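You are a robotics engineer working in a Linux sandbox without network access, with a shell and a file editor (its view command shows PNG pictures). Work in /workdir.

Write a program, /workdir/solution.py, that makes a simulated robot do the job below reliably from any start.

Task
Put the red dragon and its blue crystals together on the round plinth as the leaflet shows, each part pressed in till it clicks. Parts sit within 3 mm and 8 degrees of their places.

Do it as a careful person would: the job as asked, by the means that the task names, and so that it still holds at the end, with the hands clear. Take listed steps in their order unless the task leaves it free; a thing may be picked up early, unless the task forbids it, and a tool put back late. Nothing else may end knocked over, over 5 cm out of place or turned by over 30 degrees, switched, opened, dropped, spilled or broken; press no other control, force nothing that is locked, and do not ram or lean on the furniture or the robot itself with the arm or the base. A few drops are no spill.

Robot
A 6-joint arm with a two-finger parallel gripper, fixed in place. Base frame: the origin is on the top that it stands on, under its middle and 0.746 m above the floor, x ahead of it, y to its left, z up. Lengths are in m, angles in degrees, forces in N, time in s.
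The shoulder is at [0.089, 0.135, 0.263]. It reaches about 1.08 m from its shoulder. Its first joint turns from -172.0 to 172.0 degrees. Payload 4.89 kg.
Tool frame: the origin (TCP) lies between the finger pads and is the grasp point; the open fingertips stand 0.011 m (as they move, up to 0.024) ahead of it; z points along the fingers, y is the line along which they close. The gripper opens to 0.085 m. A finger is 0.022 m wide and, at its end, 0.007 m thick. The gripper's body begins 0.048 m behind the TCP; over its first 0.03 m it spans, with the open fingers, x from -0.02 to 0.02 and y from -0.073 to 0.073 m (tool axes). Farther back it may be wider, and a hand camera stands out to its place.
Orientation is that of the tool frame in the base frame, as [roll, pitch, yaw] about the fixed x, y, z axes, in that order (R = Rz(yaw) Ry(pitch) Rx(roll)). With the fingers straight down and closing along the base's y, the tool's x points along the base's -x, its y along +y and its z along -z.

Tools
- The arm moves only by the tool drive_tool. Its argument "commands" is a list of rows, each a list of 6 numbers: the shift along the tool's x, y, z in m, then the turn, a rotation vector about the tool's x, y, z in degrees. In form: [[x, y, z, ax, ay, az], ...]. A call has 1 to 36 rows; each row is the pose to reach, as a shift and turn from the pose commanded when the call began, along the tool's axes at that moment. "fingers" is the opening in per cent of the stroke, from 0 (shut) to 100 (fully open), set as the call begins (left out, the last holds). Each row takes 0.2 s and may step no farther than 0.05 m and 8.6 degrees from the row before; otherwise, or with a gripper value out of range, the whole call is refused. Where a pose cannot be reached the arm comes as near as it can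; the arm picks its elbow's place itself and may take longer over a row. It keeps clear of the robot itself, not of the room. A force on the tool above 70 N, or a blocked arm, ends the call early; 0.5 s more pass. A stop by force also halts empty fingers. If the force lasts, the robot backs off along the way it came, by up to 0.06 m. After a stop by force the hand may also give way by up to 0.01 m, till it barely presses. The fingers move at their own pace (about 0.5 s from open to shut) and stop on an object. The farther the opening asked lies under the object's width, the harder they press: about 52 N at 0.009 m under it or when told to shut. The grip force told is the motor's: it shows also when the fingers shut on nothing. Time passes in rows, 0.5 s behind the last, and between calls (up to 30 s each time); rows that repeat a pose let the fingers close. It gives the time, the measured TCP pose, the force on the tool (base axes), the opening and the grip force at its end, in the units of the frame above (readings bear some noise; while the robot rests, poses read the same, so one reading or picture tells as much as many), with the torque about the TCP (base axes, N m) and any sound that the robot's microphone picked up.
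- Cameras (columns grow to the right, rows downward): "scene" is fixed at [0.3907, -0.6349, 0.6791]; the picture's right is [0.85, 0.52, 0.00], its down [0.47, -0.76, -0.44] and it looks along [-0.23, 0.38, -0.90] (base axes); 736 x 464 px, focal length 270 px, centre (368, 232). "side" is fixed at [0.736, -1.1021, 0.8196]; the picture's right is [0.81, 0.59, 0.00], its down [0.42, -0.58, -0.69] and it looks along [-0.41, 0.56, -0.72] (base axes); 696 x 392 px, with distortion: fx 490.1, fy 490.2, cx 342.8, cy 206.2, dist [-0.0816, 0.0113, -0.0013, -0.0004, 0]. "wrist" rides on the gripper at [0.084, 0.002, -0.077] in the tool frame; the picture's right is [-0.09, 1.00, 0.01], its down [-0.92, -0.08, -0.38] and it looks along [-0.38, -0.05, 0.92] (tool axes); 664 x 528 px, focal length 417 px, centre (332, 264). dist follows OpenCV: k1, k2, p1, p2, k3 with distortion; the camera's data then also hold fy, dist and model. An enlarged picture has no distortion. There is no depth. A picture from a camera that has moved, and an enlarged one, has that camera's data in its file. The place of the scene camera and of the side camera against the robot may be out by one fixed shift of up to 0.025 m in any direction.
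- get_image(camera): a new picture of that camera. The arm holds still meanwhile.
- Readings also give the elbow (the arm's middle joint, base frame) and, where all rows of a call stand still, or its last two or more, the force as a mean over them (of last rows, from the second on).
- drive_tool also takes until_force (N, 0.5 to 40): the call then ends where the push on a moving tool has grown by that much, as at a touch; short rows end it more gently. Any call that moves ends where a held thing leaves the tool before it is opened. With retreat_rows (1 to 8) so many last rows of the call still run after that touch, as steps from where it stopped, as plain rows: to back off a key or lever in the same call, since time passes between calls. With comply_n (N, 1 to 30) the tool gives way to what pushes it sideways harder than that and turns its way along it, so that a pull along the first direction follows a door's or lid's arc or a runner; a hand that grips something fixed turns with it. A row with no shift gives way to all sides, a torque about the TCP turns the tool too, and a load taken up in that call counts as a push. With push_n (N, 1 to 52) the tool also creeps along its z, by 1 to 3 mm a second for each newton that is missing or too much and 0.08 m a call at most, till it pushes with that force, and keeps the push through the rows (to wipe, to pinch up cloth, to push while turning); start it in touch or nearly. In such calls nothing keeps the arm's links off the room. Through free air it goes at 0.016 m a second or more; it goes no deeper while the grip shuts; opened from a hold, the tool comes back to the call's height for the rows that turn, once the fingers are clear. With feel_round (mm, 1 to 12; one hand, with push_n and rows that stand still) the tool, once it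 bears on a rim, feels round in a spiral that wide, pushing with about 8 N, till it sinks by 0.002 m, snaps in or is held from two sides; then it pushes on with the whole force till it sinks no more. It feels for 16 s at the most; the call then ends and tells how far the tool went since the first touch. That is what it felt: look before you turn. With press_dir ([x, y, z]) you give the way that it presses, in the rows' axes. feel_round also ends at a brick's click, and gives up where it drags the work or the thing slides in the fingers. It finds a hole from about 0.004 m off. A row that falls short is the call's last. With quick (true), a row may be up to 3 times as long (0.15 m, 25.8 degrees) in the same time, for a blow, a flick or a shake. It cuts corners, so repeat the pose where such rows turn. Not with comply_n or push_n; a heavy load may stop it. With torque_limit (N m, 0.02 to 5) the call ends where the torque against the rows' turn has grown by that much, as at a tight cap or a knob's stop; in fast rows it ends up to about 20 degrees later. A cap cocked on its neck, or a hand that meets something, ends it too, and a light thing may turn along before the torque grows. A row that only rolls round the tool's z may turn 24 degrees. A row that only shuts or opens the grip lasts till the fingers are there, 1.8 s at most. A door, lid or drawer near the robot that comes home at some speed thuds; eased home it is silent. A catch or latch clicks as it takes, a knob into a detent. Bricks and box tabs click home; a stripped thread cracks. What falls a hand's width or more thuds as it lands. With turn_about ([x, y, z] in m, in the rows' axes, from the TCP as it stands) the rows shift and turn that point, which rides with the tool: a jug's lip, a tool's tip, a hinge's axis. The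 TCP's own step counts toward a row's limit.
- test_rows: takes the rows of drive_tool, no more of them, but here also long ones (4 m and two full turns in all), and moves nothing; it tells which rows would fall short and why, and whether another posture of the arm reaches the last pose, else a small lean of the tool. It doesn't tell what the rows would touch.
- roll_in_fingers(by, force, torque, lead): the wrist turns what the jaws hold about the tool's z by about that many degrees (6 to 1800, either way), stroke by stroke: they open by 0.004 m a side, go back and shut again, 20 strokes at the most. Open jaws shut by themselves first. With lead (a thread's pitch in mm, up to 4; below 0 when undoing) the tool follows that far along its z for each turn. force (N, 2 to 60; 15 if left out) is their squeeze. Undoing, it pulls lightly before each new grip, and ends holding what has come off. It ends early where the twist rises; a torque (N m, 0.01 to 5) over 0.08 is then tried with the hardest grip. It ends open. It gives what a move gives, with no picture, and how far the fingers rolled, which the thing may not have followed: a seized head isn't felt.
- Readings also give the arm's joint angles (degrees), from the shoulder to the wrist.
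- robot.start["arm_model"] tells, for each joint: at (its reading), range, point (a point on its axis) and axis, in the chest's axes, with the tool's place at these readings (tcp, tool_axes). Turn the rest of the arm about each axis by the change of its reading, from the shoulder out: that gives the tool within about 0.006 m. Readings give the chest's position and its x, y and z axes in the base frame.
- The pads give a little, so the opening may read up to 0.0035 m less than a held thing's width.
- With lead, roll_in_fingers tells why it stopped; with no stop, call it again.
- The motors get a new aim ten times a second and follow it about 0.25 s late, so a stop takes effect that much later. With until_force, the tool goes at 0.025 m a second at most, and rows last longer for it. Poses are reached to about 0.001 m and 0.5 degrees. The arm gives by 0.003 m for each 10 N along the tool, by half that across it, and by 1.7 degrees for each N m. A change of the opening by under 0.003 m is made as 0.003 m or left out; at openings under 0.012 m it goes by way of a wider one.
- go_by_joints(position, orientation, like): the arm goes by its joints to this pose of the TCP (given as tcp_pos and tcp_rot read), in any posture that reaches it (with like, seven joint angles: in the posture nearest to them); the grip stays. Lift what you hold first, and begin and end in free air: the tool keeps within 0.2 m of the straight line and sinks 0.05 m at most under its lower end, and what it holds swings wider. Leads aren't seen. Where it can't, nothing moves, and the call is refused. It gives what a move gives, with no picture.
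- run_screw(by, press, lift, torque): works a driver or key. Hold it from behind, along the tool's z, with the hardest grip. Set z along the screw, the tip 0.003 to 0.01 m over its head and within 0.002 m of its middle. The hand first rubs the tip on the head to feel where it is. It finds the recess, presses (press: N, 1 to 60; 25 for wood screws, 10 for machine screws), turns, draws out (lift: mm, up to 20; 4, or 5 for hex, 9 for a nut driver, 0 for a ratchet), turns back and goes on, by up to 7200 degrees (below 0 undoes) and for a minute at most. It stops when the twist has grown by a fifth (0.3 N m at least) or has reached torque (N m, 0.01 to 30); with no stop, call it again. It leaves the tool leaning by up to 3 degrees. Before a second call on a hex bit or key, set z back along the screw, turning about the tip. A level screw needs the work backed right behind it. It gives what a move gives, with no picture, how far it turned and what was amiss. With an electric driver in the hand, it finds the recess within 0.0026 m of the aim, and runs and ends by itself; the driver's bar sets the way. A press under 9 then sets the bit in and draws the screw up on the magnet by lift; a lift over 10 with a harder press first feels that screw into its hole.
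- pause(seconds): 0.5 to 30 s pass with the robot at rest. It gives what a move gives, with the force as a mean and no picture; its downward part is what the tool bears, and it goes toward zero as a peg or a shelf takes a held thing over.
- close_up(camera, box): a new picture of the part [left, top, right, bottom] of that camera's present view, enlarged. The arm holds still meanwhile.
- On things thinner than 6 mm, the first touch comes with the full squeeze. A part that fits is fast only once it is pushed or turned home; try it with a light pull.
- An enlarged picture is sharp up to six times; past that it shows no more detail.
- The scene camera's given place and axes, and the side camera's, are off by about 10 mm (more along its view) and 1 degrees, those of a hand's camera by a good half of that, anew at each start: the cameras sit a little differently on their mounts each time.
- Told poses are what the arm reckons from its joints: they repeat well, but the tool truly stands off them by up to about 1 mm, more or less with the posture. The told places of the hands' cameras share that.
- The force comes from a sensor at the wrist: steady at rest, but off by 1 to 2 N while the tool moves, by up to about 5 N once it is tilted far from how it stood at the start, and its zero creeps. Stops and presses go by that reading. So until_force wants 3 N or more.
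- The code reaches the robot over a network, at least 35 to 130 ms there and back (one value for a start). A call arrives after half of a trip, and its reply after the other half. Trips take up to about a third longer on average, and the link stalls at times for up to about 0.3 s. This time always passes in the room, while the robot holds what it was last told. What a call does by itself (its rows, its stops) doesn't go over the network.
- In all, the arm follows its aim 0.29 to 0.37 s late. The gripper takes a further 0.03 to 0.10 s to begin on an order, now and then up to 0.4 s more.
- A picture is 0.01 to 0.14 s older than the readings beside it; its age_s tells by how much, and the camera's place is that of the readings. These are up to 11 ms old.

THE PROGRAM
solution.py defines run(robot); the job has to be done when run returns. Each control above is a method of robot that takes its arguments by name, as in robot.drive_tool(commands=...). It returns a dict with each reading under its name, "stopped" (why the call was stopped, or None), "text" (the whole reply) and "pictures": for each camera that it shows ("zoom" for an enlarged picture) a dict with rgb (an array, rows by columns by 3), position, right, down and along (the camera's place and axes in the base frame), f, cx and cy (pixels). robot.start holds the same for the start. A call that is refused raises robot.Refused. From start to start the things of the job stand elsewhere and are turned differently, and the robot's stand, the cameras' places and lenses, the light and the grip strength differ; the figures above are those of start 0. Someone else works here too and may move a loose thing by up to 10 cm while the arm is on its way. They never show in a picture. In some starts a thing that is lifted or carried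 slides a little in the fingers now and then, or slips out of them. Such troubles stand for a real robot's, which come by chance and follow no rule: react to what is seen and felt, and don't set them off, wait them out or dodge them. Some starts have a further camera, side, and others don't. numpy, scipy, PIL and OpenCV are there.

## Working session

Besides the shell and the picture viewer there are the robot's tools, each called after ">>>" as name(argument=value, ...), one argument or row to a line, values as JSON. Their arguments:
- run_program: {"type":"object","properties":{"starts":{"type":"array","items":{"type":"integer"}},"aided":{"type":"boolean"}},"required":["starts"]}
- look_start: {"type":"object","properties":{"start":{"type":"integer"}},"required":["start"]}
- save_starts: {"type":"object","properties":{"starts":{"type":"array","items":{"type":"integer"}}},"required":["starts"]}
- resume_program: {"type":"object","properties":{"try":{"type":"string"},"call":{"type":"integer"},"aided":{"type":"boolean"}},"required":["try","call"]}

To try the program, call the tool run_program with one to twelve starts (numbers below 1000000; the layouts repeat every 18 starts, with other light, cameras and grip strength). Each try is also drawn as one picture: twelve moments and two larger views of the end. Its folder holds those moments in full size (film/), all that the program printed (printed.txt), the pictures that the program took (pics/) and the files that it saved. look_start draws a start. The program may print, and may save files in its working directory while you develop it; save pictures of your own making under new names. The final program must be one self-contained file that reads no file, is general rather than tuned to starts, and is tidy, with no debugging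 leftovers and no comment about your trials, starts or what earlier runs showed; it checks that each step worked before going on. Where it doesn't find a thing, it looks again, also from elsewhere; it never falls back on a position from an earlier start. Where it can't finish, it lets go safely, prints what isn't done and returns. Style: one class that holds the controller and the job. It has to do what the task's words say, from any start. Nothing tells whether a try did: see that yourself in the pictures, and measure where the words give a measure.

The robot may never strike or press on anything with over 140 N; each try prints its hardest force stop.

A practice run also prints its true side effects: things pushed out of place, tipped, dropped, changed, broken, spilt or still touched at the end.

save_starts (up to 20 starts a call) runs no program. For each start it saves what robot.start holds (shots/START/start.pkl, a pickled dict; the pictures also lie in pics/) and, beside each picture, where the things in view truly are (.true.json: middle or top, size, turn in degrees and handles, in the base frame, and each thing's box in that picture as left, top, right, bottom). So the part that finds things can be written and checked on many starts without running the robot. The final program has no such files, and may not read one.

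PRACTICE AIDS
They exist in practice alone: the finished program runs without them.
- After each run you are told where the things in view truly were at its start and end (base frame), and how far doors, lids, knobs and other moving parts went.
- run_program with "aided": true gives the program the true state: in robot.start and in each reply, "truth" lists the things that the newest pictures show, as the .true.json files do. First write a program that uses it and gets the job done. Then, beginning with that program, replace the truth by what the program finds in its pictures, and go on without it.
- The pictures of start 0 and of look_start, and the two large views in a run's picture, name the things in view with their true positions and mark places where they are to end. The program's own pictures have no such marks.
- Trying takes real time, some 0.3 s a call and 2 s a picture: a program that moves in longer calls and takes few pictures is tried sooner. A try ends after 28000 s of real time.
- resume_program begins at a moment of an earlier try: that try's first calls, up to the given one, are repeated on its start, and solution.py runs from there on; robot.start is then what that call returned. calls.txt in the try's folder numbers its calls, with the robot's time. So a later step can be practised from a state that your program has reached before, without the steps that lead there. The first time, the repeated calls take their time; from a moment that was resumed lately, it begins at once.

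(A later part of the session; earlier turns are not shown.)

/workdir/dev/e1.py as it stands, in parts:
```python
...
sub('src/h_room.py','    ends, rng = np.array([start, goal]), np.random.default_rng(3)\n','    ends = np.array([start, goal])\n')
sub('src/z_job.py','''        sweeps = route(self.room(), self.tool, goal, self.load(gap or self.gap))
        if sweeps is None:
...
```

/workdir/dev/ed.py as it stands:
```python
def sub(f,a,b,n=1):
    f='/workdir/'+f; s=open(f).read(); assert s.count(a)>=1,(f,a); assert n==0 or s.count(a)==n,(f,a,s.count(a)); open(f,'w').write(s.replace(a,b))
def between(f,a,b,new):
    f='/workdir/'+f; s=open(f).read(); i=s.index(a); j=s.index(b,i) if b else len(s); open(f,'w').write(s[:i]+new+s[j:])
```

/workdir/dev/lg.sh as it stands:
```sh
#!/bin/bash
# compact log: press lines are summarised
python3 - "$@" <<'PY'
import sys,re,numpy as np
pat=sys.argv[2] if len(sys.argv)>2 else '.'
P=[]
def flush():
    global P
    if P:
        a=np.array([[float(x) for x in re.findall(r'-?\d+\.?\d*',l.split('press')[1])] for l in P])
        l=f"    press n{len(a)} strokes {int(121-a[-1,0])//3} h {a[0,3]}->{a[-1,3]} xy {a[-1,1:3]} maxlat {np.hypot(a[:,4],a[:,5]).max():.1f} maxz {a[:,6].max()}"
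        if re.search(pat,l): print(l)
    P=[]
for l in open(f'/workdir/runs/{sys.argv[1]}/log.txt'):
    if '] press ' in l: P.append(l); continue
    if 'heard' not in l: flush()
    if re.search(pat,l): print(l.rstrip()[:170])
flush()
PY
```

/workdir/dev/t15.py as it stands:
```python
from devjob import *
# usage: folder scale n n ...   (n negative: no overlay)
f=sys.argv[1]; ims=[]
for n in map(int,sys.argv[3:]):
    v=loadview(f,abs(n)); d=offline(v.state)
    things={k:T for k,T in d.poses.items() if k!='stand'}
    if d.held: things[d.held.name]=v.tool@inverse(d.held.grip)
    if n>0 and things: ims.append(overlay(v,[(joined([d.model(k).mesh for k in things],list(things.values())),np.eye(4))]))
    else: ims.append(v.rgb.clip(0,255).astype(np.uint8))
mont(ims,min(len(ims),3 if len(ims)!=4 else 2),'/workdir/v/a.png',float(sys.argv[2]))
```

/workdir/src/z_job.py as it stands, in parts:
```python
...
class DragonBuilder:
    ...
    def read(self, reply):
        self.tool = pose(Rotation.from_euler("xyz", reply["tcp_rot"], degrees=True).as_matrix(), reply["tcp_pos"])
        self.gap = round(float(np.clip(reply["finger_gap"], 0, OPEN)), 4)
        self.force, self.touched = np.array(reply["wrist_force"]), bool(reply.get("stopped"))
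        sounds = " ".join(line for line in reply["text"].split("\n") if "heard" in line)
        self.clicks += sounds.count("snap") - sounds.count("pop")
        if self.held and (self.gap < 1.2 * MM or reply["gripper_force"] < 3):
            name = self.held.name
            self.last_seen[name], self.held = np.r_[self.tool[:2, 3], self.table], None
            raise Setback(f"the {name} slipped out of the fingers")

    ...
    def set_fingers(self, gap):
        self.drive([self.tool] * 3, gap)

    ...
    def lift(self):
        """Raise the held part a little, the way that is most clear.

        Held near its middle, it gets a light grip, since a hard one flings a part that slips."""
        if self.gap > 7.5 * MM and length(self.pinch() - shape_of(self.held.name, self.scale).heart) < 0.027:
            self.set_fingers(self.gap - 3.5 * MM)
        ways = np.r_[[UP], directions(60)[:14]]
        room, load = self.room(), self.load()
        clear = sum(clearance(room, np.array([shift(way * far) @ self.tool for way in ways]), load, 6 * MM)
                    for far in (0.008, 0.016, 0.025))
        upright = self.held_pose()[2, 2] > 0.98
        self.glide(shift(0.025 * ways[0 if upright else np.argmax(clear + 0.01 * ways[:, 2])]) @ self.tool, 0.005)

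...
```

```bash
cd /workdir && dev/lg.sh 054_start324 | sed -n '/checkpoint tail/,/checkpoint right/p' | head -50; sed -n '1,3p' runs/054_start324/calls.txt; awk '$0 ~ /(49[5-9]|50[0-9]|51[0-9]|52[0-9]|53[0-5])\.[0-9]/' runs/054_start324/calls.txt | cut -c1-170 | head -50; dev/lg.sh 054_start322 | sed -n '/checkpoint tail/,/checkpoint right/p' | head -50
```

```text
[474s p68] === checkpoint tail call 302
[484s p71] locate tail 0.83 [0. 0.367] up [ 0.96 -0.26 0.11]
[484s p71] plan tail 17.34 ['left rack', 'plinth'] () False
[500s p71] grasp 27 z [-0.63 -0.17 -0.76] tilt 50.0
[500s p72] pregrasp 0.78 [-0.1 0.2 -0.1]
[504s p72] gripped 9.6 9.97 [-1.3 0.1 0.7]
[506s p72] SETBACK the tail slipped out of the fingers
[509s p72] TRUE dragon tail [ 0.431 -0.669 0.016] -> [ 0.32 -0.681 0.211] -64.0 79
[512s p73] TRUE dragon tail [ 0.32 -0.681 0.211] -> [ 0.507 -0.625 0.199] -59.0 38
[518s p74] TRUE dragon tail [ 0.507 -0.625 0.199] -> [ 0.285 -0.724 0.187] -115.0 68
[522s p75] TRUE dragon tail [ 0.285 -0.724 0.187] -> [ 0.404 -0.725 0.195] -29.0 21
[526s p76] TRUE dragon tail [ 0.404 -0.725 0.195] -> [ 0.185 -0.804 0.217] -104.0 68
[529s p77] TRUE dragon tail [ 0.185 -0.804 0.217] -> [ 0.394 -0.752 0.179] -37.0 21
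[529s p78] stopped [0.0863, -0.7794, 0.1382] [179.0, -23.8, -56.4] [0.4, 0.7, 1.0] [-0.03, 0.09, -0.05] stopped in row 18: the held thing left the tool; the commanded pos
[535s p78] SETBACK the hand met something on its way
[539s p78] TRUE dragon tail [ 0.394 -0.752 0.179] -> [ 0.283 -0.838 0.016] -119.0 84
[550s p82] try tail 0.81 [ 0.271 -0.827 0.006] 121 0.05 0.03
[557s p84] locate tail 0.8 [0. 0.017] up [ 0.96 -0.26 0.09]
[557s p84] plan tail 19.44 ['left rack', 'plinth'] () False
[568s p84] grasp 28 z [-0.26 0.79 -0.56] tilt 59.0
[568s p85] pregrasp 0.82 [-0.2 -0.1 0.4]
[572s p85] gripped 9.6 9.97 [1.3 1.1 1. ]
[574s p86] in hand 0.72 [ 2.1 0.7 -2.8] [3. 2.2 2.5] gap 9.6
[592s p86] carried to plinth 6.89 up [0. 0. 1.] tilt 53.0
[593s p87] in hand 0.77 [ 0.6 -0.2 -0.7] [ 0.4 -0.2 0.3] gap 9.6
[593s p87] aim 0.72 [ 0.2 -0.1 0. ] -0.06
    press n17 strokes 3 h 10.3->1.8 xy [-1.4  0.5] maxlat 1.9 maxz 8.0
[616s p88] in hand 0.8 [ 0.7 -0.9 1.2] [-0.9 0.3 0.8] gap 9.6
[616s p88] in hole [-0.5 -0.4 3. ] [-1. 0.1 1. ]
[622s p88] TRUE dragon tail [ 0.283 -0.838 0.016] -> [ 0.107 -0.599 0.109] 158.0 0
[622s p89] plinth check 0.77 doubted []
[628s p91] locate tail 0.73 [0.002 1.865] up [0.01 0. 1. ]
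[628s p91] plinth after 0.67 [-0.2 -0.5 0. ]
[628s p91] SEATED tail 2 [ 0.4 -0.4 1.2] [ 0.2 -0.5 2.2]
[628s p91] plan tail 2.77 ['plinth'] () False
[642s p91] grasp 0 z [ 0. -0.5 -0.87] tilt 30.0
[642s p92] pregrasp 0.77 [-0.1 0.1 -0.6]
[647s p92] gripped 20.8 20.43 [-0.6 -0.1 0.1]
[654s p92] heard: snap [1.7, 0.8, 32.0]
    press n10 strokes 0 h 0.7->-0.8 xy [ 0.6 -0.3] maxlat 2.8 maxz 31.9
[668s p94] locate tail 0.74 [0.001 0.763] up [0.01 0. 1. ]
[668s p94] plinth after 0.8 [ 0.4 0.4 -0. ]
[668s p94] SEATED tail 3 [ 0. -0.2 0. ] [ 0.1 -0.4 1.6]
[668s p94] === checkpoint right wing call 435
1 2.1 s drive_tool
2 3.0 s drive_tool
3 6.0 s drive_tool
313 496.6 s drive_tool
314 499.0 s drive_tool
315 499.9 s drive_tool
316 500.0 s close_up
317 502.5 s drive_tool
318 504.1 s drive_tool
319 505.7 s drive_tool
320 507.7 s drive_tool
321 508.6 s drive_tool
322 508.6 s get_image
323 511.4 s drive_tool
324 512.3 s drive_tool
325 512.4 s get_image
326 515.8 s drive_tool
327 517.6 s drive_tool
328 517.7 s close_up
329 520.6 s drive_tool
330 521.6 s drive_tool
331 521.6 s close_up
332 524.8 s drive_tool
333 525.6 s drive_tool
334 525.8 s get_image
335 528.4 s drive_tool
336 529.3 s drive_tool
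337 529.4 s get_image
338 534.1 s drive_tool
339 535.2 s drive_tool
[429s p65] === checkpoint tail call 283
[444s p66] plinth check 0.81 doubted []
[450s p68] locate tail 0.84 [0. 0.475] up [ 0.96 -0.26 0.1 ]
[450s p68] plan tail 15.29 ['plinth', 'plinth'] () False
[463s p68] grasp 16 z [-0.99 0.03 -0.1 ] tilt 13.0
[463s p69] pregrasp 0.88 [-0.2 0. 0.4]
[468s p69] gripped 15.9 15.03 [ 0.2 -0.4 3.3]
[471s p70] in hand 0.9 [ 0. -5.6 4.9] [-10.2 -13.3 -9.2] gap 15.9
[480s p70] SETBACK there is no place for the tail in this grip
[483s p71] plinth check 0.8 doubted []
[490s p73] locate tail 0.82 [0.001 0.564] up [ 0.96 -0.25 0.09]
[490s p73] plan tail 15.62 ['plinth', 'plinth'] () False
[496s p73] grasp 27 z [-0.68 -0.39 -0.62] tilt 52.0
[496s p74] pregrasp 0.82 [ 0. -0. 0.1]
[501s p74] gripped 8.4 9.76 [-0.6 0.6 2.9]
[502s p75] in hand 0.81 [ 0.1 -0.3 -0.3] [0.8 1.1 0.8] gap 8.4
[511s p75] carried to plinth 5.09 up [0. 0. 1.] tilt 51.0
[512s p76] in hand 0.71 [-0.1 0.2 -0.2] [-0.1 -0.3 -0.3] gap 8.4
[512s p76] aim 0.75 [ 0.1 0.1 -0.2] 0.05
    press n6 strokes 0 h 0.4->-0.9 xy [0.9 0.3] maxlat 1.4 maxz 7.8
[530s p77] in hand 0.74 [-1.2 -0.7 2. ] [-1.6 0.4 -0.7] gap 8.4
[530s p77] in hole [-0.2 -0.4 1.2] [-1.9 0.3 -0.8]
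[537s p77] TRUE dragon tail [ 0.24 -0.67 0.012] -> [ 0.198 -0.58 0.103] -127.0 0
[537s p78] plinth check 0.75 doubted []
[543s p80] locate tail 0.8 [0. 2.334] up [0.01 0. 1. ]
[543s p80] plinth after 0.86 [-0.1 0.1 0. ]
[543s p80] SEATED tail 2 [ 0.1 -0. 1. ] [ 0.3 -0.5 -1. ]
[543s p80] plan tail 1.39 ['plinth'] () False
[553s p80] grasp 0 z [ 0. -0.26 -0.97] tilt 15.0
[553s p81] pregrasp 0.86 [ 0.1 -0.1 0.2]
[557s p81] gripped 20.3 20.0 [ 0.2 -0.5 0.7]
[560s p81] heard: snap [1.6, 0.9, 15.8]
    press n6 strokes 0 h 1.2->-0.1 xy [0.3 0.1] maxlat 3.3 maxz 15.2
[576s p83] locate tail 0.82 [0. 0.307] up [0.01 0. 1. ]
[576s p83] plinth after 0.7 [-0.1 -0.1 -0. ]
[576s p83] SEATED tail 3 [ 0. -0.2 -0.2] [ 0.1 -0.4 -1.1]
[576s p83] === checkpoint right wing call 377
```

```bash
cd /workdir/dev && python3 t15.py 054_start324 0.6 71 72 73 74 75 76 77 78 79
```

```text
(no output)
```

View /workdir/v/a.png

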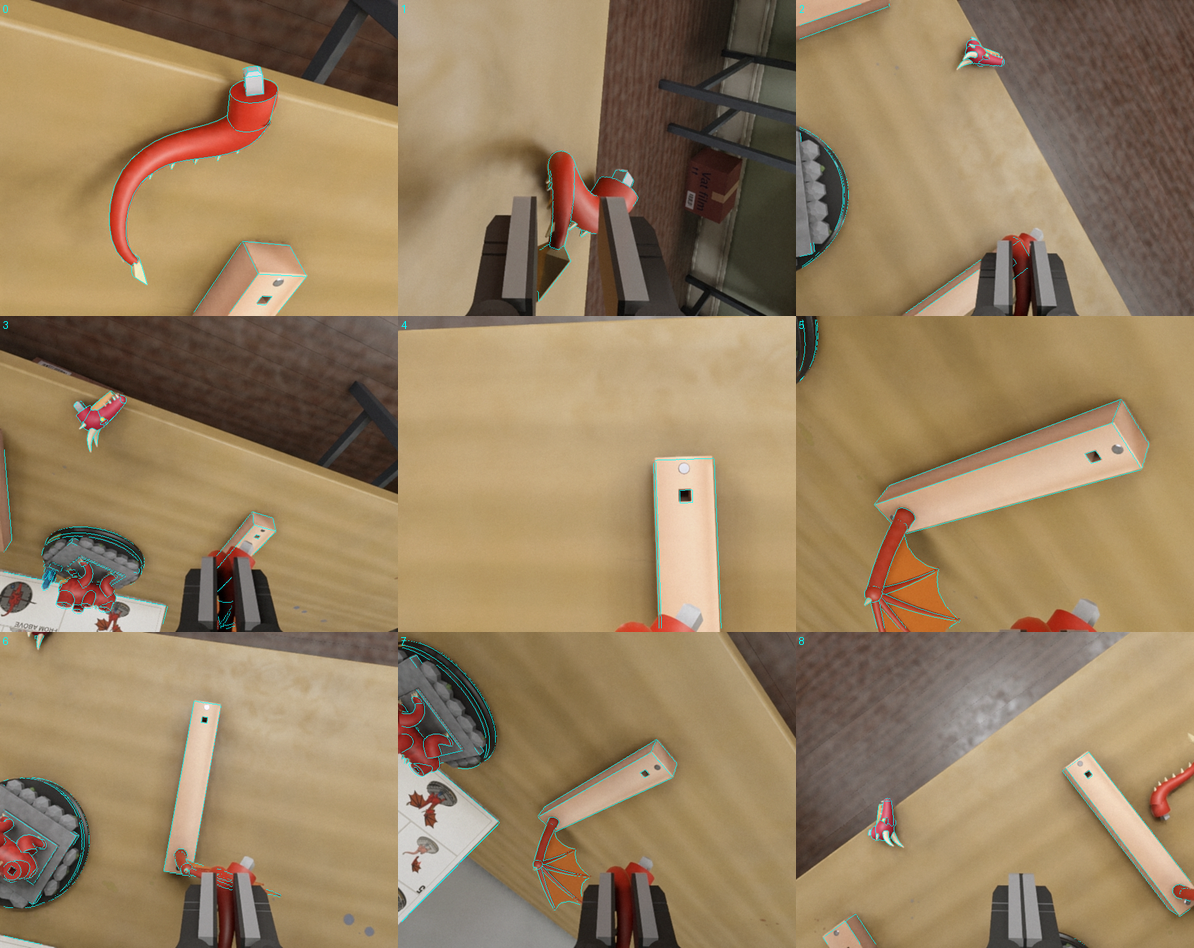

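```bash
cd /workdir && cat > solution.py <<'EOF'
def run(robot):
    print(robot.start['text'])
    for k in range(3):
        r=robot.pause(seconds=0.5); print(r['t'],r['finger_gap'],r['gripper_force'])
EOF
```

```text
(no output)
```

>>> resume_program(
  try="054_start324",
  call=319,
  aided=true,
)

```text
start 324: the program ran to its end; ended at 509 s after 3 calls; force stops 0; side effects: drake tail is still touched; picture: runs/055_start324/film.png
truly, at the start (base frame, m): dragon plinth middle [0.149, -0.537, 0.008], turned 158.0 degrees; crystal cluster middle [0.377, -0.507, 0.005], turned 117.0 degrees; dragon body middle [0.361, -0.82, 0.02], turned 142.0 degrees; dragon tail middle [0.431, -0.669, 0.016], turned 95.0 degrees; dragon wing middle [0.171, -0.807, 0.064], turned 90.0 degrees; dragon wing middle [0.171, -0.321, 0.064], turned 90.0 degrees; dragon neck middle [0.313, -0.276, 0.004], turned -128.0 degrees; dragon head middle [0.459, -0.502, 0.004], turned 18.0 degrees
truly, at the end (base frame, m): dragon plinth middle [0.149, -0.537, 0.008], turned 158.0 degrees; crystal cluster middle [0.134, -0.475, 0.04], turned -112.0 degrees; dragon body middle [0.146, -0.545, 0.052], turned 158.0 degrees; dragon tail middle [0.433, -0.669, 0.024], turned -62.0 degrees; dragon wing middle [0.171, -0.807, 0.064], turned 90.0 degrees; dragon wing middle [0.171, -0.321, 0.064], turned 90.0 degrees; dragon neck middle [0.313, -0.276, 0.004], turned -128.0 degrees; dragon head middle [0.459, -0.502, 0.004], turned 18.0 degrees
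t: 505.7
tcp_pos: [0.3985, -0.6405, 0.0508]
tcp_rot: [129.8, -0.5, 95.0]
wrist_force: [-0.8, -0.1, 0.6]
moment: [-0.01, -0.02, -0.03]
finger_gap: 0.0104
gripper_force: 0.7
joint angles: [-88.3, 51.2, 0.0, 92.6, 139.2, 39.9, -5.3]
elbow: [0.0769, -0.331, 0.53]
joints allow a turn about the tool's z of: [180.0, -170.0]
chest position: [-0.0002, -0.0, 0.263]
chest axes: [[1.0, 0.0, 0.0], [0.0, 1.0, 0.0], [0.0, 0.0, 1.0]]
506.8 0.0091 47.3
507.9 0.0091 47.1
509.0 0.0091 46.8
```

```bash
cd /workdir && python3 - <<'EOF'
import sys; sys.path.insert(0,'dev')
from ed import *
sub('src/z_job.py','''        if self.held and (self.gap < 1.2 * MM or reply["gripper_force"] < 3):
''','''        slack = self.held and reply["gripper_force"] < 3 and self.robot.pause(seconds=1)["gripper_force"] < 3
        if slack or self.held and self.gap < 1.2 * MM:
''')
sub('src/z_job.py','self.set_fingers(self.gap - 3.5 * MM)','self.set_fingers(self.gap - 3.8 * MM)')
EOF
rm -rf runs/054_*/views runs/055_*; du -sh runs; ls runs/054_start324; du -sh runs/054_start324/*; python3 dev/build.py; cp -r src dev/src_v10; sed -n 1,330p solution.py
```

```text
3.1G	runs
calls.txt
film
film.png
log.txt
printed.txt
solution.py
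state_body.pkl
state_crystal.pkl
state_head.pkl
state_left_wing.pkl
state_neck.pkl
state_right_wing.pkl
state_tail.pkl
24K	runs/054_start324/calls.txt
3.3M	runs/054_start324/film
1.5M	runs/054_start324/film.png
32K	runs/054_start324/log.txt
4.0K	runs/054_start324/printed.txt
4.0K	runs/054_start324/solution.py
8.1M	runs/054_start324/state_body.pkl
8.1M	runs/054_start324/state_crystal.pkl
8.1M	runs/054_start324/state_head.pkl
8.1M	runs/054_start324/state_left_wing.pkl
8.1M	runs/054_start324/state_neck.pkl
8.1M	runs/054_start324/state_right_wing.pkl
8.1M	runs/054_start324/state_tail.pkl
1972 lines; longest 127
"""Assemble the red dragon and its blue crystals on the round plinth.

The hand camera is calibrated on the plinth; each part is then found by fitting a model of it to pictures, turned upright
by as many regrasps as it needs, and pressed into its seat till it clicks. Every step is checked by sight, touch or sound.
"""
from contextlib import suppress
from functools import cache, lru_cache
from itertools import islice, product, takewhile
from types import SimpleNamespace as Record

import cv2
import numpy as np
from scipy import ndimage
from scipy.interpolate import CubicSpline
from scipy.sparse.csgraph import dijkstra
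from scipy.spatial import ConvexHull, cKDTree
from scipy.spatial.transform import Rotation

MM = 0.001
UP = np.array([0.0, 0.0, 1.0])


# ---------------------------------------------------------------- poses

def unit(v):
    v = np.asarray(v, float)
    return v / np.maximum(np.linalg.norm(v, axis=-1, keepdims=True), 1e-12)


def length(v):
    return np.linalg.norm(v, axis=-1)


def pose(axes=np.eye(3), place=(0, 0, 0)):
    T = np.eye(4)
    T[:3, :3], T[:3, 3] = axes, place
    return T


def shift(v):
    return pose(place=v)


def turn(degrees, about=(0, 0, 0)):
    """The turn by a rotation vector about a point."""
    R = cv2.Rodrigues(np.radians(np.asarray(degrees, float)))[0]
    return pose(R, about - R @ about)


def turn_of(T):
    return Rotation.from_matrix(T[:3, :3]).as_rotvec(degrees=True)


def inverse(T):
    return pose(T[:3, :3].T, -T[:3, :3].T @ T[:3, 3])


def moved(T, points):
    return np.asarray(points) @ T[:3, :3].T + T[:3, 3]


def nudged(T, step, about=(0, 0, 0)):
    """T after a small step (mm, degrees) in its own axes."""
    return T @ shift(np.asarray(step[:3]) * MM) @ turn(step[3:6], about)


def apart(A, B):
    """Distance and angle between two poses."""
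    return length(A[:3, 3] - B[:3, 3]), length(turn_of(inverse(A) @ B))


def angle(a, b):
    return np.degrees(np.arccos(np.clip((unit(a) * unit(b)).sum(-1), -1, 1)))


def heading(v):
    return np.degrees(np.arctan2(v[1], v[0]))


def level(place, yaw):
    return shift(place) @ turn(UP * yaw)


def directions(count):
    """Evenly spread unit vectors."""
    k = np.arange(count) + 0.5
    z, around = 1 - 2 * k / count, k * np.pi * (3 - 5 ** 0.5)
    return np.c_[np.sqrt(1 - z * z) * np.cos(around), np.sqrt(1 - z * z) * np.sin(around), z]


# ---------------------------------------------------------------- the kit, in mm at full size

# A solid is a kind, a colour, the sides (x or -x) that it stands on, and cross-sections: x, y, z and half widths.
NOTHING, RED, GREY, IVORY, YELLOW, BLUE, SKIN, HOLE, BLACK, WOOD, VAGUE = range(11)
PAINTS = (RED, SKIN, BLUE, YELLOW, IVORY)
ONE, BOTH = (1,), (1, -1)
WINGS, RACKS = ("right wing", "left wing"), ("right rack", "left rack")
WING = [
    ("block", GREY, ONE, [[0, 0, -10.5, 2.1, 2.1], [0, 0, -8.9, 3.7, 3.7], [0, 0, 0, 3.7, 3.7]]),
    ("stack", RED, ONE, [[0, 0, 0, 8.3], [0.7, 0, 11.1, 7.4]]),
    ("tube", RED, ONE, [[0.2, 0.1, 7, 6.9], [4.1, 0.9, 37, 6.1], [11, -0.1, 66, 5.8]]),
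    ("ball", RED, ONE, [[11.9, -0.4, 69.7, 6.4, 6.3, 6.5]]),
    ("cone", IVORY, ONE, [[12.6, 0.6, 71, 3.1], [9.7, -2.8, 82.3, 0.2]]),
    ("tube", RED, ONE, [[11.9, -0.4, 69.7, 3.3], [38.4, 1.8, 88.9, 2.3], [65.7, 4.1, 103.7, 1.1]]),
    ("tube", RED, ONE, [[11.9, -0.4, 69.7, 3.3], [58.8, 4.8, 73.8, 2.3], [109.5, 10.7, 73, 1.2]]),
    ("tube", RED, ONE, [[11.9, -0.4, 69.7, 3.2], [58, 6.9, 51.4, 2.2], [101.9, 14, 29, 1.1]]),
    ("tube", RED, ONE, [[11.9, -0.4, 69.7, 3.3], [34, 4.6, 42.5, 2.2], [56.3, 9.8, 9.6, 1.1]]),
    ("sheet", SKIN, ONE, [[11.9, -0.4, 69.7], [65.7, 4.1, 103.7], [69.4, 5, 92], [82, 7.2, 81.5], [109.5, 10.7, 73],
                          [95, 10, 60.5], [92, 11, 48], [96, 12.6, 37.5], [101.9, 14, 29], [81.8, 11.4, 29.8],
                          [67.5, 9.8, 26], [59.3, 9.5, 17.5], [56.3, 9.8, 9.6], [42.9, 7.4, 16.6], [29.2, 5.1, 19.8],
                          [18, 3.5, 19], [4, 1.8, 11]]),
]
SOLIDS = {
    "left wing": WING,
    "right wing": [(kind, colour, (-1,), rows) for kind, colour, _, rows in WING],
    "plinth": [
        ("disc", BLACK, ONE, [[0, 0, 0, 89], [0, 0, 1.5, 89], [0, 0, 11.9, 87], [0, 0, 18.3, 87]]),
        ("block", GREY, ONE, [[0, 0, 18.3, 52.3, 65], [0, 0, 27.5, 52.3, 65]]),
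        ("block", HOLE, ONE, [[0, 8.4, 27, 30, 44.6], [0, 8.4, 27.52, 30, 44.6]]),
        ("block", HOLE, ONE, [[37.7, -51.3, 27, 11.1, 11.1], [37.7, -51.3, 27.52, 11.1, 11.1]]),
        ("block", VAGUE, BOTH, [[60, 0, 18.3, 11.5, 55], [58, 0, 29, 10, 53]]),
        ("block", VAGUE, ONE, [[0, 71, 18.3, 38, 8], [0, 71, 25.5, 36, 6]]),
        ("block", VAGUE, ONE, [[0, -71, 18.3, 38, 8], [0, -71, 25.5, 36, 6]]),
    ],
    "crystal": [
        ("block", GREY, ONE, [[0, 0, 0, 8.9, 8.9], [0, 0, 1.6, 10.5, 10.5], [0, 0, 16.3, 10.5, 10.5],
                              [0, 0, 17.9, 8.9, 8.9]]),
        ("cone", BLUE, ONE, [[0, 0, 17, 5.6], [0, 0, 44.2, 5.6], [0, 0, 50.3, 0.1]]),
        ("cone", BLUE, BOTH, [[5.1, 0, 17, 3.5], [7.4, 0, 29.7, 3.5], [8, 0, 35.5, 0.1]]),
        ("cone", BLUE, ONE, [[0, 5.1, 17, 3.5], [0, 7.4, 29.7, 3.5], [0, 8, 35.5, 0.1]]),
        ("cone", BLUE, ONE, [[0, -5.1, 17, 3.5], [0, -7.4, 29.7, 3.5], [0, -8, 35.5, 0.1]]),
    ],
    "body": [
        ("block", GREY, ONE, [[0, 0, 0, 27.6, 42.4], [0, 0, 1.6, 29.2, 44], [0, 0, 9.5, 29.2, 44]]),
        ("tube", RED, ONE, [[0, -48.1, 50.3, 5.8, 6.6], [0, -38, 49.7, 15.9, 15.2], [0, -20, 48.1, 20.4, 20.6],
                            [0, 2, 45.5, 18, 18], [0, 24, 43, 17.1, 17.2], [0, 40, 41.1, 12.1, 12.9],
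                            [0, 49.2, 40, 6.2, 6.1]]),
        ("stack", RED, ONE, [[0, -31.3, 50, 15.1], [0, -31.4, 75.6, 11.9]]),
        ("stack", RED, BOTH, [[6.4, -2.4, 46, 11], [14.7, -2.1, 58, 9.5], [14.7, -2.1, 71.4, 8.4]]),
        ("stack", RED, ONE, [[0, 36.6, 43, 11.6], [0, 35.5, 60.9, 10.4]]),
        ("block", HOLE, ONE, [[0, -31.4, 75.1, 3.9, 3.9], [0, -31.4, 75.62, 3.9, 3.9]]),
        ("block", HOLE, BOTH, [[14.7, -2.1, 70.9, 3.9, 3.9], [14.7, -2.1, 71.42, 3.9, 3.9]]),
        ("block", HOLE, ONE, [[0, 35.5, 60.4, 3.9, 3.9], [0, 35.5, 60.92, 3.9, 3.9]]),
        ("tube", RED, BOTH, [[14.6, -23.1, 43.9, 9.4], [20.4, -17.9, 34.2, 7.4], [22.5, -20, 21.9, 5.7],
                             [19.9, -28.4, 11.7, 4.8]]),
        ("tube", RED, BOTH, [[13.6, 29.1, 37.8, 10.5], [19.8, 15.7, 32, 8.5], [21.9, 17.5, 21.4, 6.5],
                             [21.1, 28.7, 12.2, 4.2]]),
        ("ball", RED, BOTH, [[19.9, -31.3, 12.7, 6.2, 7.6, 3.8]]),
        ("ball", RED, BOTH, [[21, 25.6, 12.6, 6, 7.6, 3.6]]),
        ("cone", IVORY, ONE, [[0, 11.3, 59.1, 2.6], [0, 14.8, 67.7, 0.2]]),
        ("cone", IVORY, ONE, [[0, 18.1, 58, 3.1], [0, 22.2, 67.6, 0.2]]),
        ("ball", YELLOW, ONE, [[0, -43.9, 45.1, 10.3, 7.3, 4.7]]),
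        ("ball", YELLOW, ONE, [[0, -39.3, 38.6, 9, 5.6, 4]]),
        ("ball", YELLOW, ONE, [[0, -28.5, 32.8, 10.3, 7, 4.4]]),
        ("ball", YELLOW, ONE, [[0, -5.3, 30.1, 10, 6.6, 3.7]]),
        ("ball", YELLOW, ONE, [[0, 6.2, 30.4, 9.9, 6.4, 4.1]]),
    ],
    "tail": [
        ("block", GREY, ONE, [[0, 0, -10.5, 2.1, 2.1], [0, 0, -8.9, 3.7, 3.7], [0, 0, 0, 3.7, 3.7]]),
        ("stack", RED, ONE, [[0, 0, 0, 10.5], [0.2, 3.3, 14.7, 9.9]]),
        ("tube", RED, ONE, [[0, 0.9, 11.6, 9], [0.5, 8.1, 19.6, 8.6], [1, 20.9, 23.3, 7.8], [3.5, 35.6, 23.1, 6.8],
                            [9.6, 49.1, 23.6, 5.8], [21.9, 61.8, 30.1, 4.6], [35.3, 66.3, 45.8, 3.3],
                            [38, 61.9, 59.3, 2.2]]),
        ("cone", IVORY, ONE, [[37, 61.8, 56.1, 0.5, 0.5], [38.2, 61.6, 61.9, 6.7, 2], [38.7, 58.7, 74.8, 0.1, 0.1]]),
        ("cone", IVORY, ONE, [[0.6, 8.3, 26.4, 2.1], [1, 10, 32.6, 0.3]]),
        ("cone", IVORY, ONE, [[0.7, 18, 29, 2.1], [1.5, 19.6, 35.2, 0.3]]),
        ("cone", IVORY, ONE, [[2.1, 28.9, 28.8, 2.1], [2.5, 30.4, 34.9, 0.3]]),
        ("cone", IVORY, ONE, [[4.9, 39.7, 27.4, 2.1], [5.5, 41.4, 33.9, 0.3]]),
        ("cone", IVORY, ONE, [[10.2, 49.5, 27.2, 2.1], [10.8, 51.6, 34.1, 0.3]]),
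    ],
    "neck": [
        ("block", GREY, ONE, [[0, 0, -10.5, 2.1, 2.1], [0, 0, -8.9, 3.7, 3.7], [0, 0, 0, 3.7, 3.7]]),
        ("stack", RED, ONE, [[0, 0, 0, 12], [0, -1, 11.6, 11.3], [0, -4.6, 23.1, 10.5], [0, -8.2, 34.7, 9.9],
                             [0, -8.4, 46.2, 9.4]]),
        ("block", HOLE, ONE, [[0, -8.4, 45.7, 3.9, 3.9], [0, -8.4, 46.22, 3.9, 3.9]]),
        ("ball", YELLOW, ONE, [[0, -9, 14.6, 6.9, 4.7, 5.2]]),
        ("ball", YELLOW, ONE, [[0, -11.7, 23.2, 6.9, 4.7, 5.2]]),
        ("ball", YELLOW, ONE, [[0, -14.4, 31.5, 6.9, 4.7, 5.2]]),
        ("ball", YELLOW, ONE, [[0, -15.3, 39.8, 6.9, 4.7, 5.2]]),
        ("cone", IVORY, ONE, [[0, 9.3, 6.5, 1.8], [0, 13.9, 9, 0.2]]),
        ("cone", IVORY, ONE, [[0, 8.5, 15.5, 1.8], [0, 12.7, 17.3, 0.2]]),
        ("cone", IVORY, ONE, [[0, 5.6, 23.7, 1.8], [0, 10.2, 25.7, 0.2]]),
        ("cone", IVORY, ONE, [[0, 2.5, 31.8, 1.8], [0, 6.3, 32.9, 0.2]]),
        ("cone", IVORY, ONE, [[0, 0.7, 39.5, 1.8], [0, 6.5, 42.5, 0.2]]),
    ],
    "head": [
        ("block", GREY, ONE, [[0, 0, -10.5, 2.1, 2.1], [0, 0, -8.9, 3.7, 3.7], [0, 0, 0, 3.7, 3.7]]),
        ("stack", RED, ONE, [[0, 0, 0, 9.4], [0, -0.7, 10, 10.4]]),
        ("ball", RED, ONE, [[0, -4.2, 14.6, 12.5, 15.6, 11.6]]),
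        ("tube", RED, ONE, [[0, -8, 15.5, 9.9, 10.5], [0, -25, 15.9, 7.6, 7.6], [0, -44, 13.7, 5.4, 5.2]]),
        ("ball", RED, ONE, [[0, -42.9, 14.7, 5.8, 4, 4.6]]),
        ("tube", YELLOW, ONE, [[0, -7, 9.3, 6.7, 6.9], [0, -22, 6.3, 5, 5], [0, -38.9, 3.8, 2.9, 2.9]]),
        ("tube", IVORY, BOTH, [[6.3, 1, 22, 3.7], [9.5, 11.5, 28.2, 2.6], [10.5, 20, 39.9, 0.4]]),
        ("cone", IVORY, BOTH, [[9.4, 4.2, 12.6, 2.2], [12.8, 11.8, 13.8, 0.2]]),
        ("ball", YELLOW, BOTH, [[9.1, -14.7, 19.4, 2.5, 2.4, 2.4]]),
        ("ball", RED, BOTH, [[7.8, -13.7, 22.4, 3, 5, 1.7]]),
        ("cone", IVORY, BOTH, [[3.7, -41.9, 11.1, 1.3], [4.5, -41.9, 6.6, 0.2]]),
        ("cone", IVORY, BOTH, [[3.7, -37.7, 11.7, 1.4], [4.4, -37.7, 6.6, 0.2]]),
        ("cone", IVORY, BOTH, [[4.2, -31.4, 10.9, 1.1], [4.2, -31.5, 6.8, 0.2]]),
        ("cone", IVORY, BOTH, [[4, -25.2, 12, 1.3], [4.5, -25.2, 7.2, 0.2]]),
    ],
}
PEG_TURNS = {"tail": -3}

# A rack's origin is on the table under its wing; its other holes are free to stand a part in.
RACK_TOP, RACK_ENDS = 24.7, {"right rack": 23, "left rack": 33.3}
RACK_HOLES = {"right rack": (-179,), "left rack": (-89.5, -179)}
for rack in RACKS:
    SOLIDS[rack] = [("block", WOOD, ONE, [[0, -89.5, z, 18, 89.5 + RACK_ENDS[rack]] for z in (0, RACK_TOP)])] + [
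        ("block", HOLE, ONE, [[0, y, RACK_TOP + z, 3.9, 3.9] for z in (-0.5, 0.02)]) for y in RACK_HOLES[rack]]
SOLIDS["leaflet"] = [("block", IVORY, ONE, [[0, 0, 0, 212, 97], [0, 95, 268, 212, 2]])]
# Only the leaflet's lower part stands out against what is behind it.
LEAFLET_OUTLINE = [("block", IVORY, ONE, [[0, 0, 0, 212, 97], [0, 38, 107, 212, 59]]),
                   ("block", VAGUE, ONE, [[0, 38, 107, 212, 59], [0, 95, 268, 212, 2]])]
POLE = (-100, -160)
SOLIDS["stand"] = [("block", BLACK, ONE, [[6, -32, 0, 146, 183], [6, -32, 100, 146, 183]]),
                   ("disc", BLACK, ONE, [[*POLE, 100, 45], [*POLE, 130, 30], [*POLE, 300, 30]]),
                   ("disc", BLACK, ONE, [[60, 0, 100, 80], [60, 0, 340, 70]])]

# The leaflet's steps, with each part's place on the plinth; every part sits with the plinth's axes.
SEATS = {"crystal": (37.7, -51.3, 20.7), "body": (0, 8.4, 20.7), "tail": (0, 43.9, 81.6),
         "right wing": (-14.65, 6.3, 92.1), "left wing": (14.65, 6.3, 92.1), "neck": (0, -23, 96.3),
         "head": (0, -31.4, 142.5)}


# ---------------------------------------------------------------- meshes

def rings_of(kind, rows):
    """The cross-sections of one solid, each a ring of points."""
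    rows = np.array(rows, float)
    corners = np.array([[1, 1, 0], [-1, 1, 0], [-1, -1, 0], [1, -1, 0]])
    if kind == "block":
        return rows[:, None, :3] + corners * np.c_[rows[:, 3:5], rows[:, 2]][:, None]
    if kind == "sheet":
        return np.array([rows - [0, 0.9, 0], rows + [0, 0.9, 0]])
    sides = int(np.clip(4 * round(rows[:, 3].max() ** 0.5 * 1.5), 6, 64))
    around = np.arange(sides) * 2 * np.pi / sides
    circle = corners if kind == "bar" else np.c_[np.cos(around), np.sin(around), 0 * around]
    if kind == "ball":
        down = np.linspace(0.05, np.pi - 0.05, sides // 2 + 2)[:, None, None]
        return rows[0, :3] + rows[0, 3:] * (circle * np.sin(down) + UP * np.cos(down))
    if kind in ("tube", "stack") and len(rows) > 2:
        rows = CubicSpline(np.arange(len(rows)), rows, bc_type="natural")(np.arange(3 * len(rows) - 2) / 3)
    if kind in ("stack", "disc"):
        return rows[:, None, :3] + circle * rows[:, 3, None, None]
    rings, across = [], np.array([1.0, 0.01, 0.0])
    for row, along in zip(rows, unit(np.gradient(rows[:, :3], axis=0))):
        across = unit(across - along * (across @ along))
        rings.append(row[:3] + circle[:, :1] * across * row[3] + circle[:, 1:2] * np.cross(along, across) * row[-1])
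    return np.array(rings)


def mesh_of(solids, scale=1.0):
    """Triangles of a list of solids. Faces between which an edge can show lie in different patches."""
    points, faces, patches, colours = [], [], [], []
    for kind, colour, sides, rows in solids:
        for side in sides:
            rings = rings_of(kind, rows) * [side, 1, 1] * scale * MM
            count, n = rings.shape[:2]
            a = np.arange((count - 1) * n)
            b, fan = a - a % n + (a + 1) % n, np.arange(1, n - 1)
            new = np.r_[np.c_[a, b, b + n], np.c_[a, b + n, a + n], np.c_[0 * fan, fan + 1, fan],
                        np.c_[0 * fan, fan, fan + 1] + len(a)]
            rings = rings.reshape(-1, 3)
            if np.linalg.det(rings[new] - rings.mean(0)).sum() < 0:
                new = new[:, ::-1]
            wall = {"block": a, "disc": a // n}.get(kind, 0 * a) + 2
            patch = np.r_[wall, wall, 0 * fan, 0 * fan + 1] * (colour not in (HOLE, SKIN))
            faces.append(new + sum(map(len, points)))
            patches.append(patch + len(colours))
            points.append(rings)
            colours += [colour] * (patch.max() + 1)
    return Record(points=np.concatenate(points), faces=np.concatenate(faces), patches=np.concatenate(patches),
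                  colours=np.array(colours))


def joined(meshes, poses):
    """One mesh made of several, each at its pose."""
    points, patches = (np.cumsum([0] + [len(getattr(mesh, key)) for mesh in meshes]) for key in ("points", "colours"))
    return Record(points=np.concatenate([moved(T, mesh.points) for mesh, T in zip(meshes, poses)]),
                  faces=np.concatenate([mesh.faces + k for mesh, k in zip(meshes, points)]),
                  patches=np.concatenate([mesh.patches + k for mesh, k in zip(meshes, patches)]),
                  colours=np.concatenate([mesh.colours for mesh in meshes]))


def spread(counts):
    """For runs of these lengths: each element's run, and its place in that run."""
    counts = np.maximum(counts, 0).astype(int)
    run = np.repeat(np.arange(len(counts)), counts)
    return run, np.arange(len(run)) - (np.cumsum(counts) - counts)[run]


def to_pixels(view, seen):
    """Pixels of points that are given in the camera's axes."""
    return seen[..., :2] / np.maximum(seen[..., 2:], 1e-3) * view.f + view.centre


def project(view, points):
    return to_pixels(view, moved(inverse(view.pose), points))


def rays(view, pixels):
    flat = (np.asarray(pixels, float) - view.centre) / view.f
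    return np.concatenate([flat, np.ones_like(flat[..., :1])], -1) @ view.pose[:3, :3].T


def on_level(view, pixels, height):
    ray = rays(view, pixels)
    return view.pose[:3, 3] + ray * (height - view.pose[2, 3]) / np.minimum(ray[..., 2:], -1e-3)


def render(view, mesh, T):
    """For each pixel the face that shows there (-1 for none) and its inverse depth."""
    rows, columns = view.rgb.shape[:2]
    seen = moved(inverse(view.pose) @ T, mesh.points)
    corner = np.c_[to_pixels(view, seen), 1 / np.maximum(seen[:, 2], 1e-3)][mesh.faces]
    normal = np.cross(corner[:, 1] - corner[:, 0], corner[:, 2] - corner[:, 0])
    front = np.flatnonzero((normal[:, 2] < -1e-6) & (corner[:, :, 2].max(1) < 100))
    top = np.ceil(corner[front, :, 1].min(1)).clip(0, rows)
    run, step = spread(np.ceil(corner[front, :, 1].max(1)).clip(0, rows) - top)
    face, v = front[run], top[run] + step
    a = corner[face]
    b = np.roll(a, 1, 1)
    crosses = (a[..., 1] <= v[:, None]) != (b[..., 1] <= v[:, None])
    cut = a[..., 0] + (v[:, None] - a[..., 1]) * (b - a)[..., 0] / np.where(crosses, (b - a)[..., 1], 1)
    left = np.ceil(np.where(crosses, cut, columns).min(1)).clip(0, columns)
    right = np.ceil(np.where(crosses, cut, 0).max(1)).clip(0, columns)
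    slope = -normal[face, :2] / normal[face, 2:]
    first = a[:, 0, 2] + slope[:, 0] * (left - a[:, 0, 0]) + slope[:, 1] * (v - a[:, 0, 1])
    run, step = spread(right - left)
```

```bash
cd /workdir && rm -f runs/04*/state_*.pkl runs/05[0-3]*/state_*.pkl; du -sh runs; grep -n -i -E "start ?[0-9]|trial|debug|open\(|pickle|truth|TODO" solution.py; python3 -m pyflakes solution.py 2>&1 | head; grep -n "print(" solution.py; grep -n "^ *#" solution.py | cut -c1-170
```

```text
1.8G	runs
python3.13: No module named pyflakes
1931:                print(f"The {name} sits in its place, but no click was heard.")
1963:            print("The dragon and its crystals are in their places.")
1965:            print(f"Stopped: {trouble}. Not mounted: {', '.join(name for name in SEATS if name not in self.mounted)}.")
23:# ---------------------------------------------------------------- poses
91:# ---------------------------------------------------------------- the kit, in mm at full size
93:# A solid is a kind, a colour, the sides (x or -x) that it stands on, and cross-sections: x, y, z and half widths.
205:# A rack's origin is on the table under its wing; its other holes are free to stand a part in.
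212:# Only the leaflet's lower part stands out against what is behind it.
220:# The leaflet's steps, with each part's place on the plinth; every part sits with the plinth's axes.
226:# ---------------------------------------------------------------- meshes
339:# ---------------------------------------------------------------- fitting a mesh's edges to pictures
457:# ---------------------------------------------------------------- finding a part by its colours
578:# ---------------------------------------------------------------- the hand camera's true seat
642:# ---------------------------------------------------------------- the arm and the hand
728:# ---------------------------------------------------------------- keeping clear of things
886:                    # Sweeps between stops near these two are likely to be blocked as well.
897:# ---------------------------------------------------------------- grasps and regrasps
911:# Where a part can be held: middle, closing line, width (mm), cost, and whether the hold can press it home.
937:# Which way is up, in a part's axes, when it rests on a table.
976:        # The camera, on the tool's x side, sees little of a part that hangs away from it.
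1036:# ---------------------------------------------------------------- finding things in wide pictures
1145:# ---------------------------------------------------------------- the controller and the job
1170:    # ------------------------------------------------------------ moving
1254:    # ------------------------------------------------------------ looking
1323:    # ------------------------------------------------------------ finding the kit
1554:    # ------------------------------------------------------------ planning
1558:        # The table top is convex, so it lies under everything between the things that stand on it.
1672:    # ------------------------------------------------------------ handling a part
1890:    # ------------------------------------------------------------ the job
```

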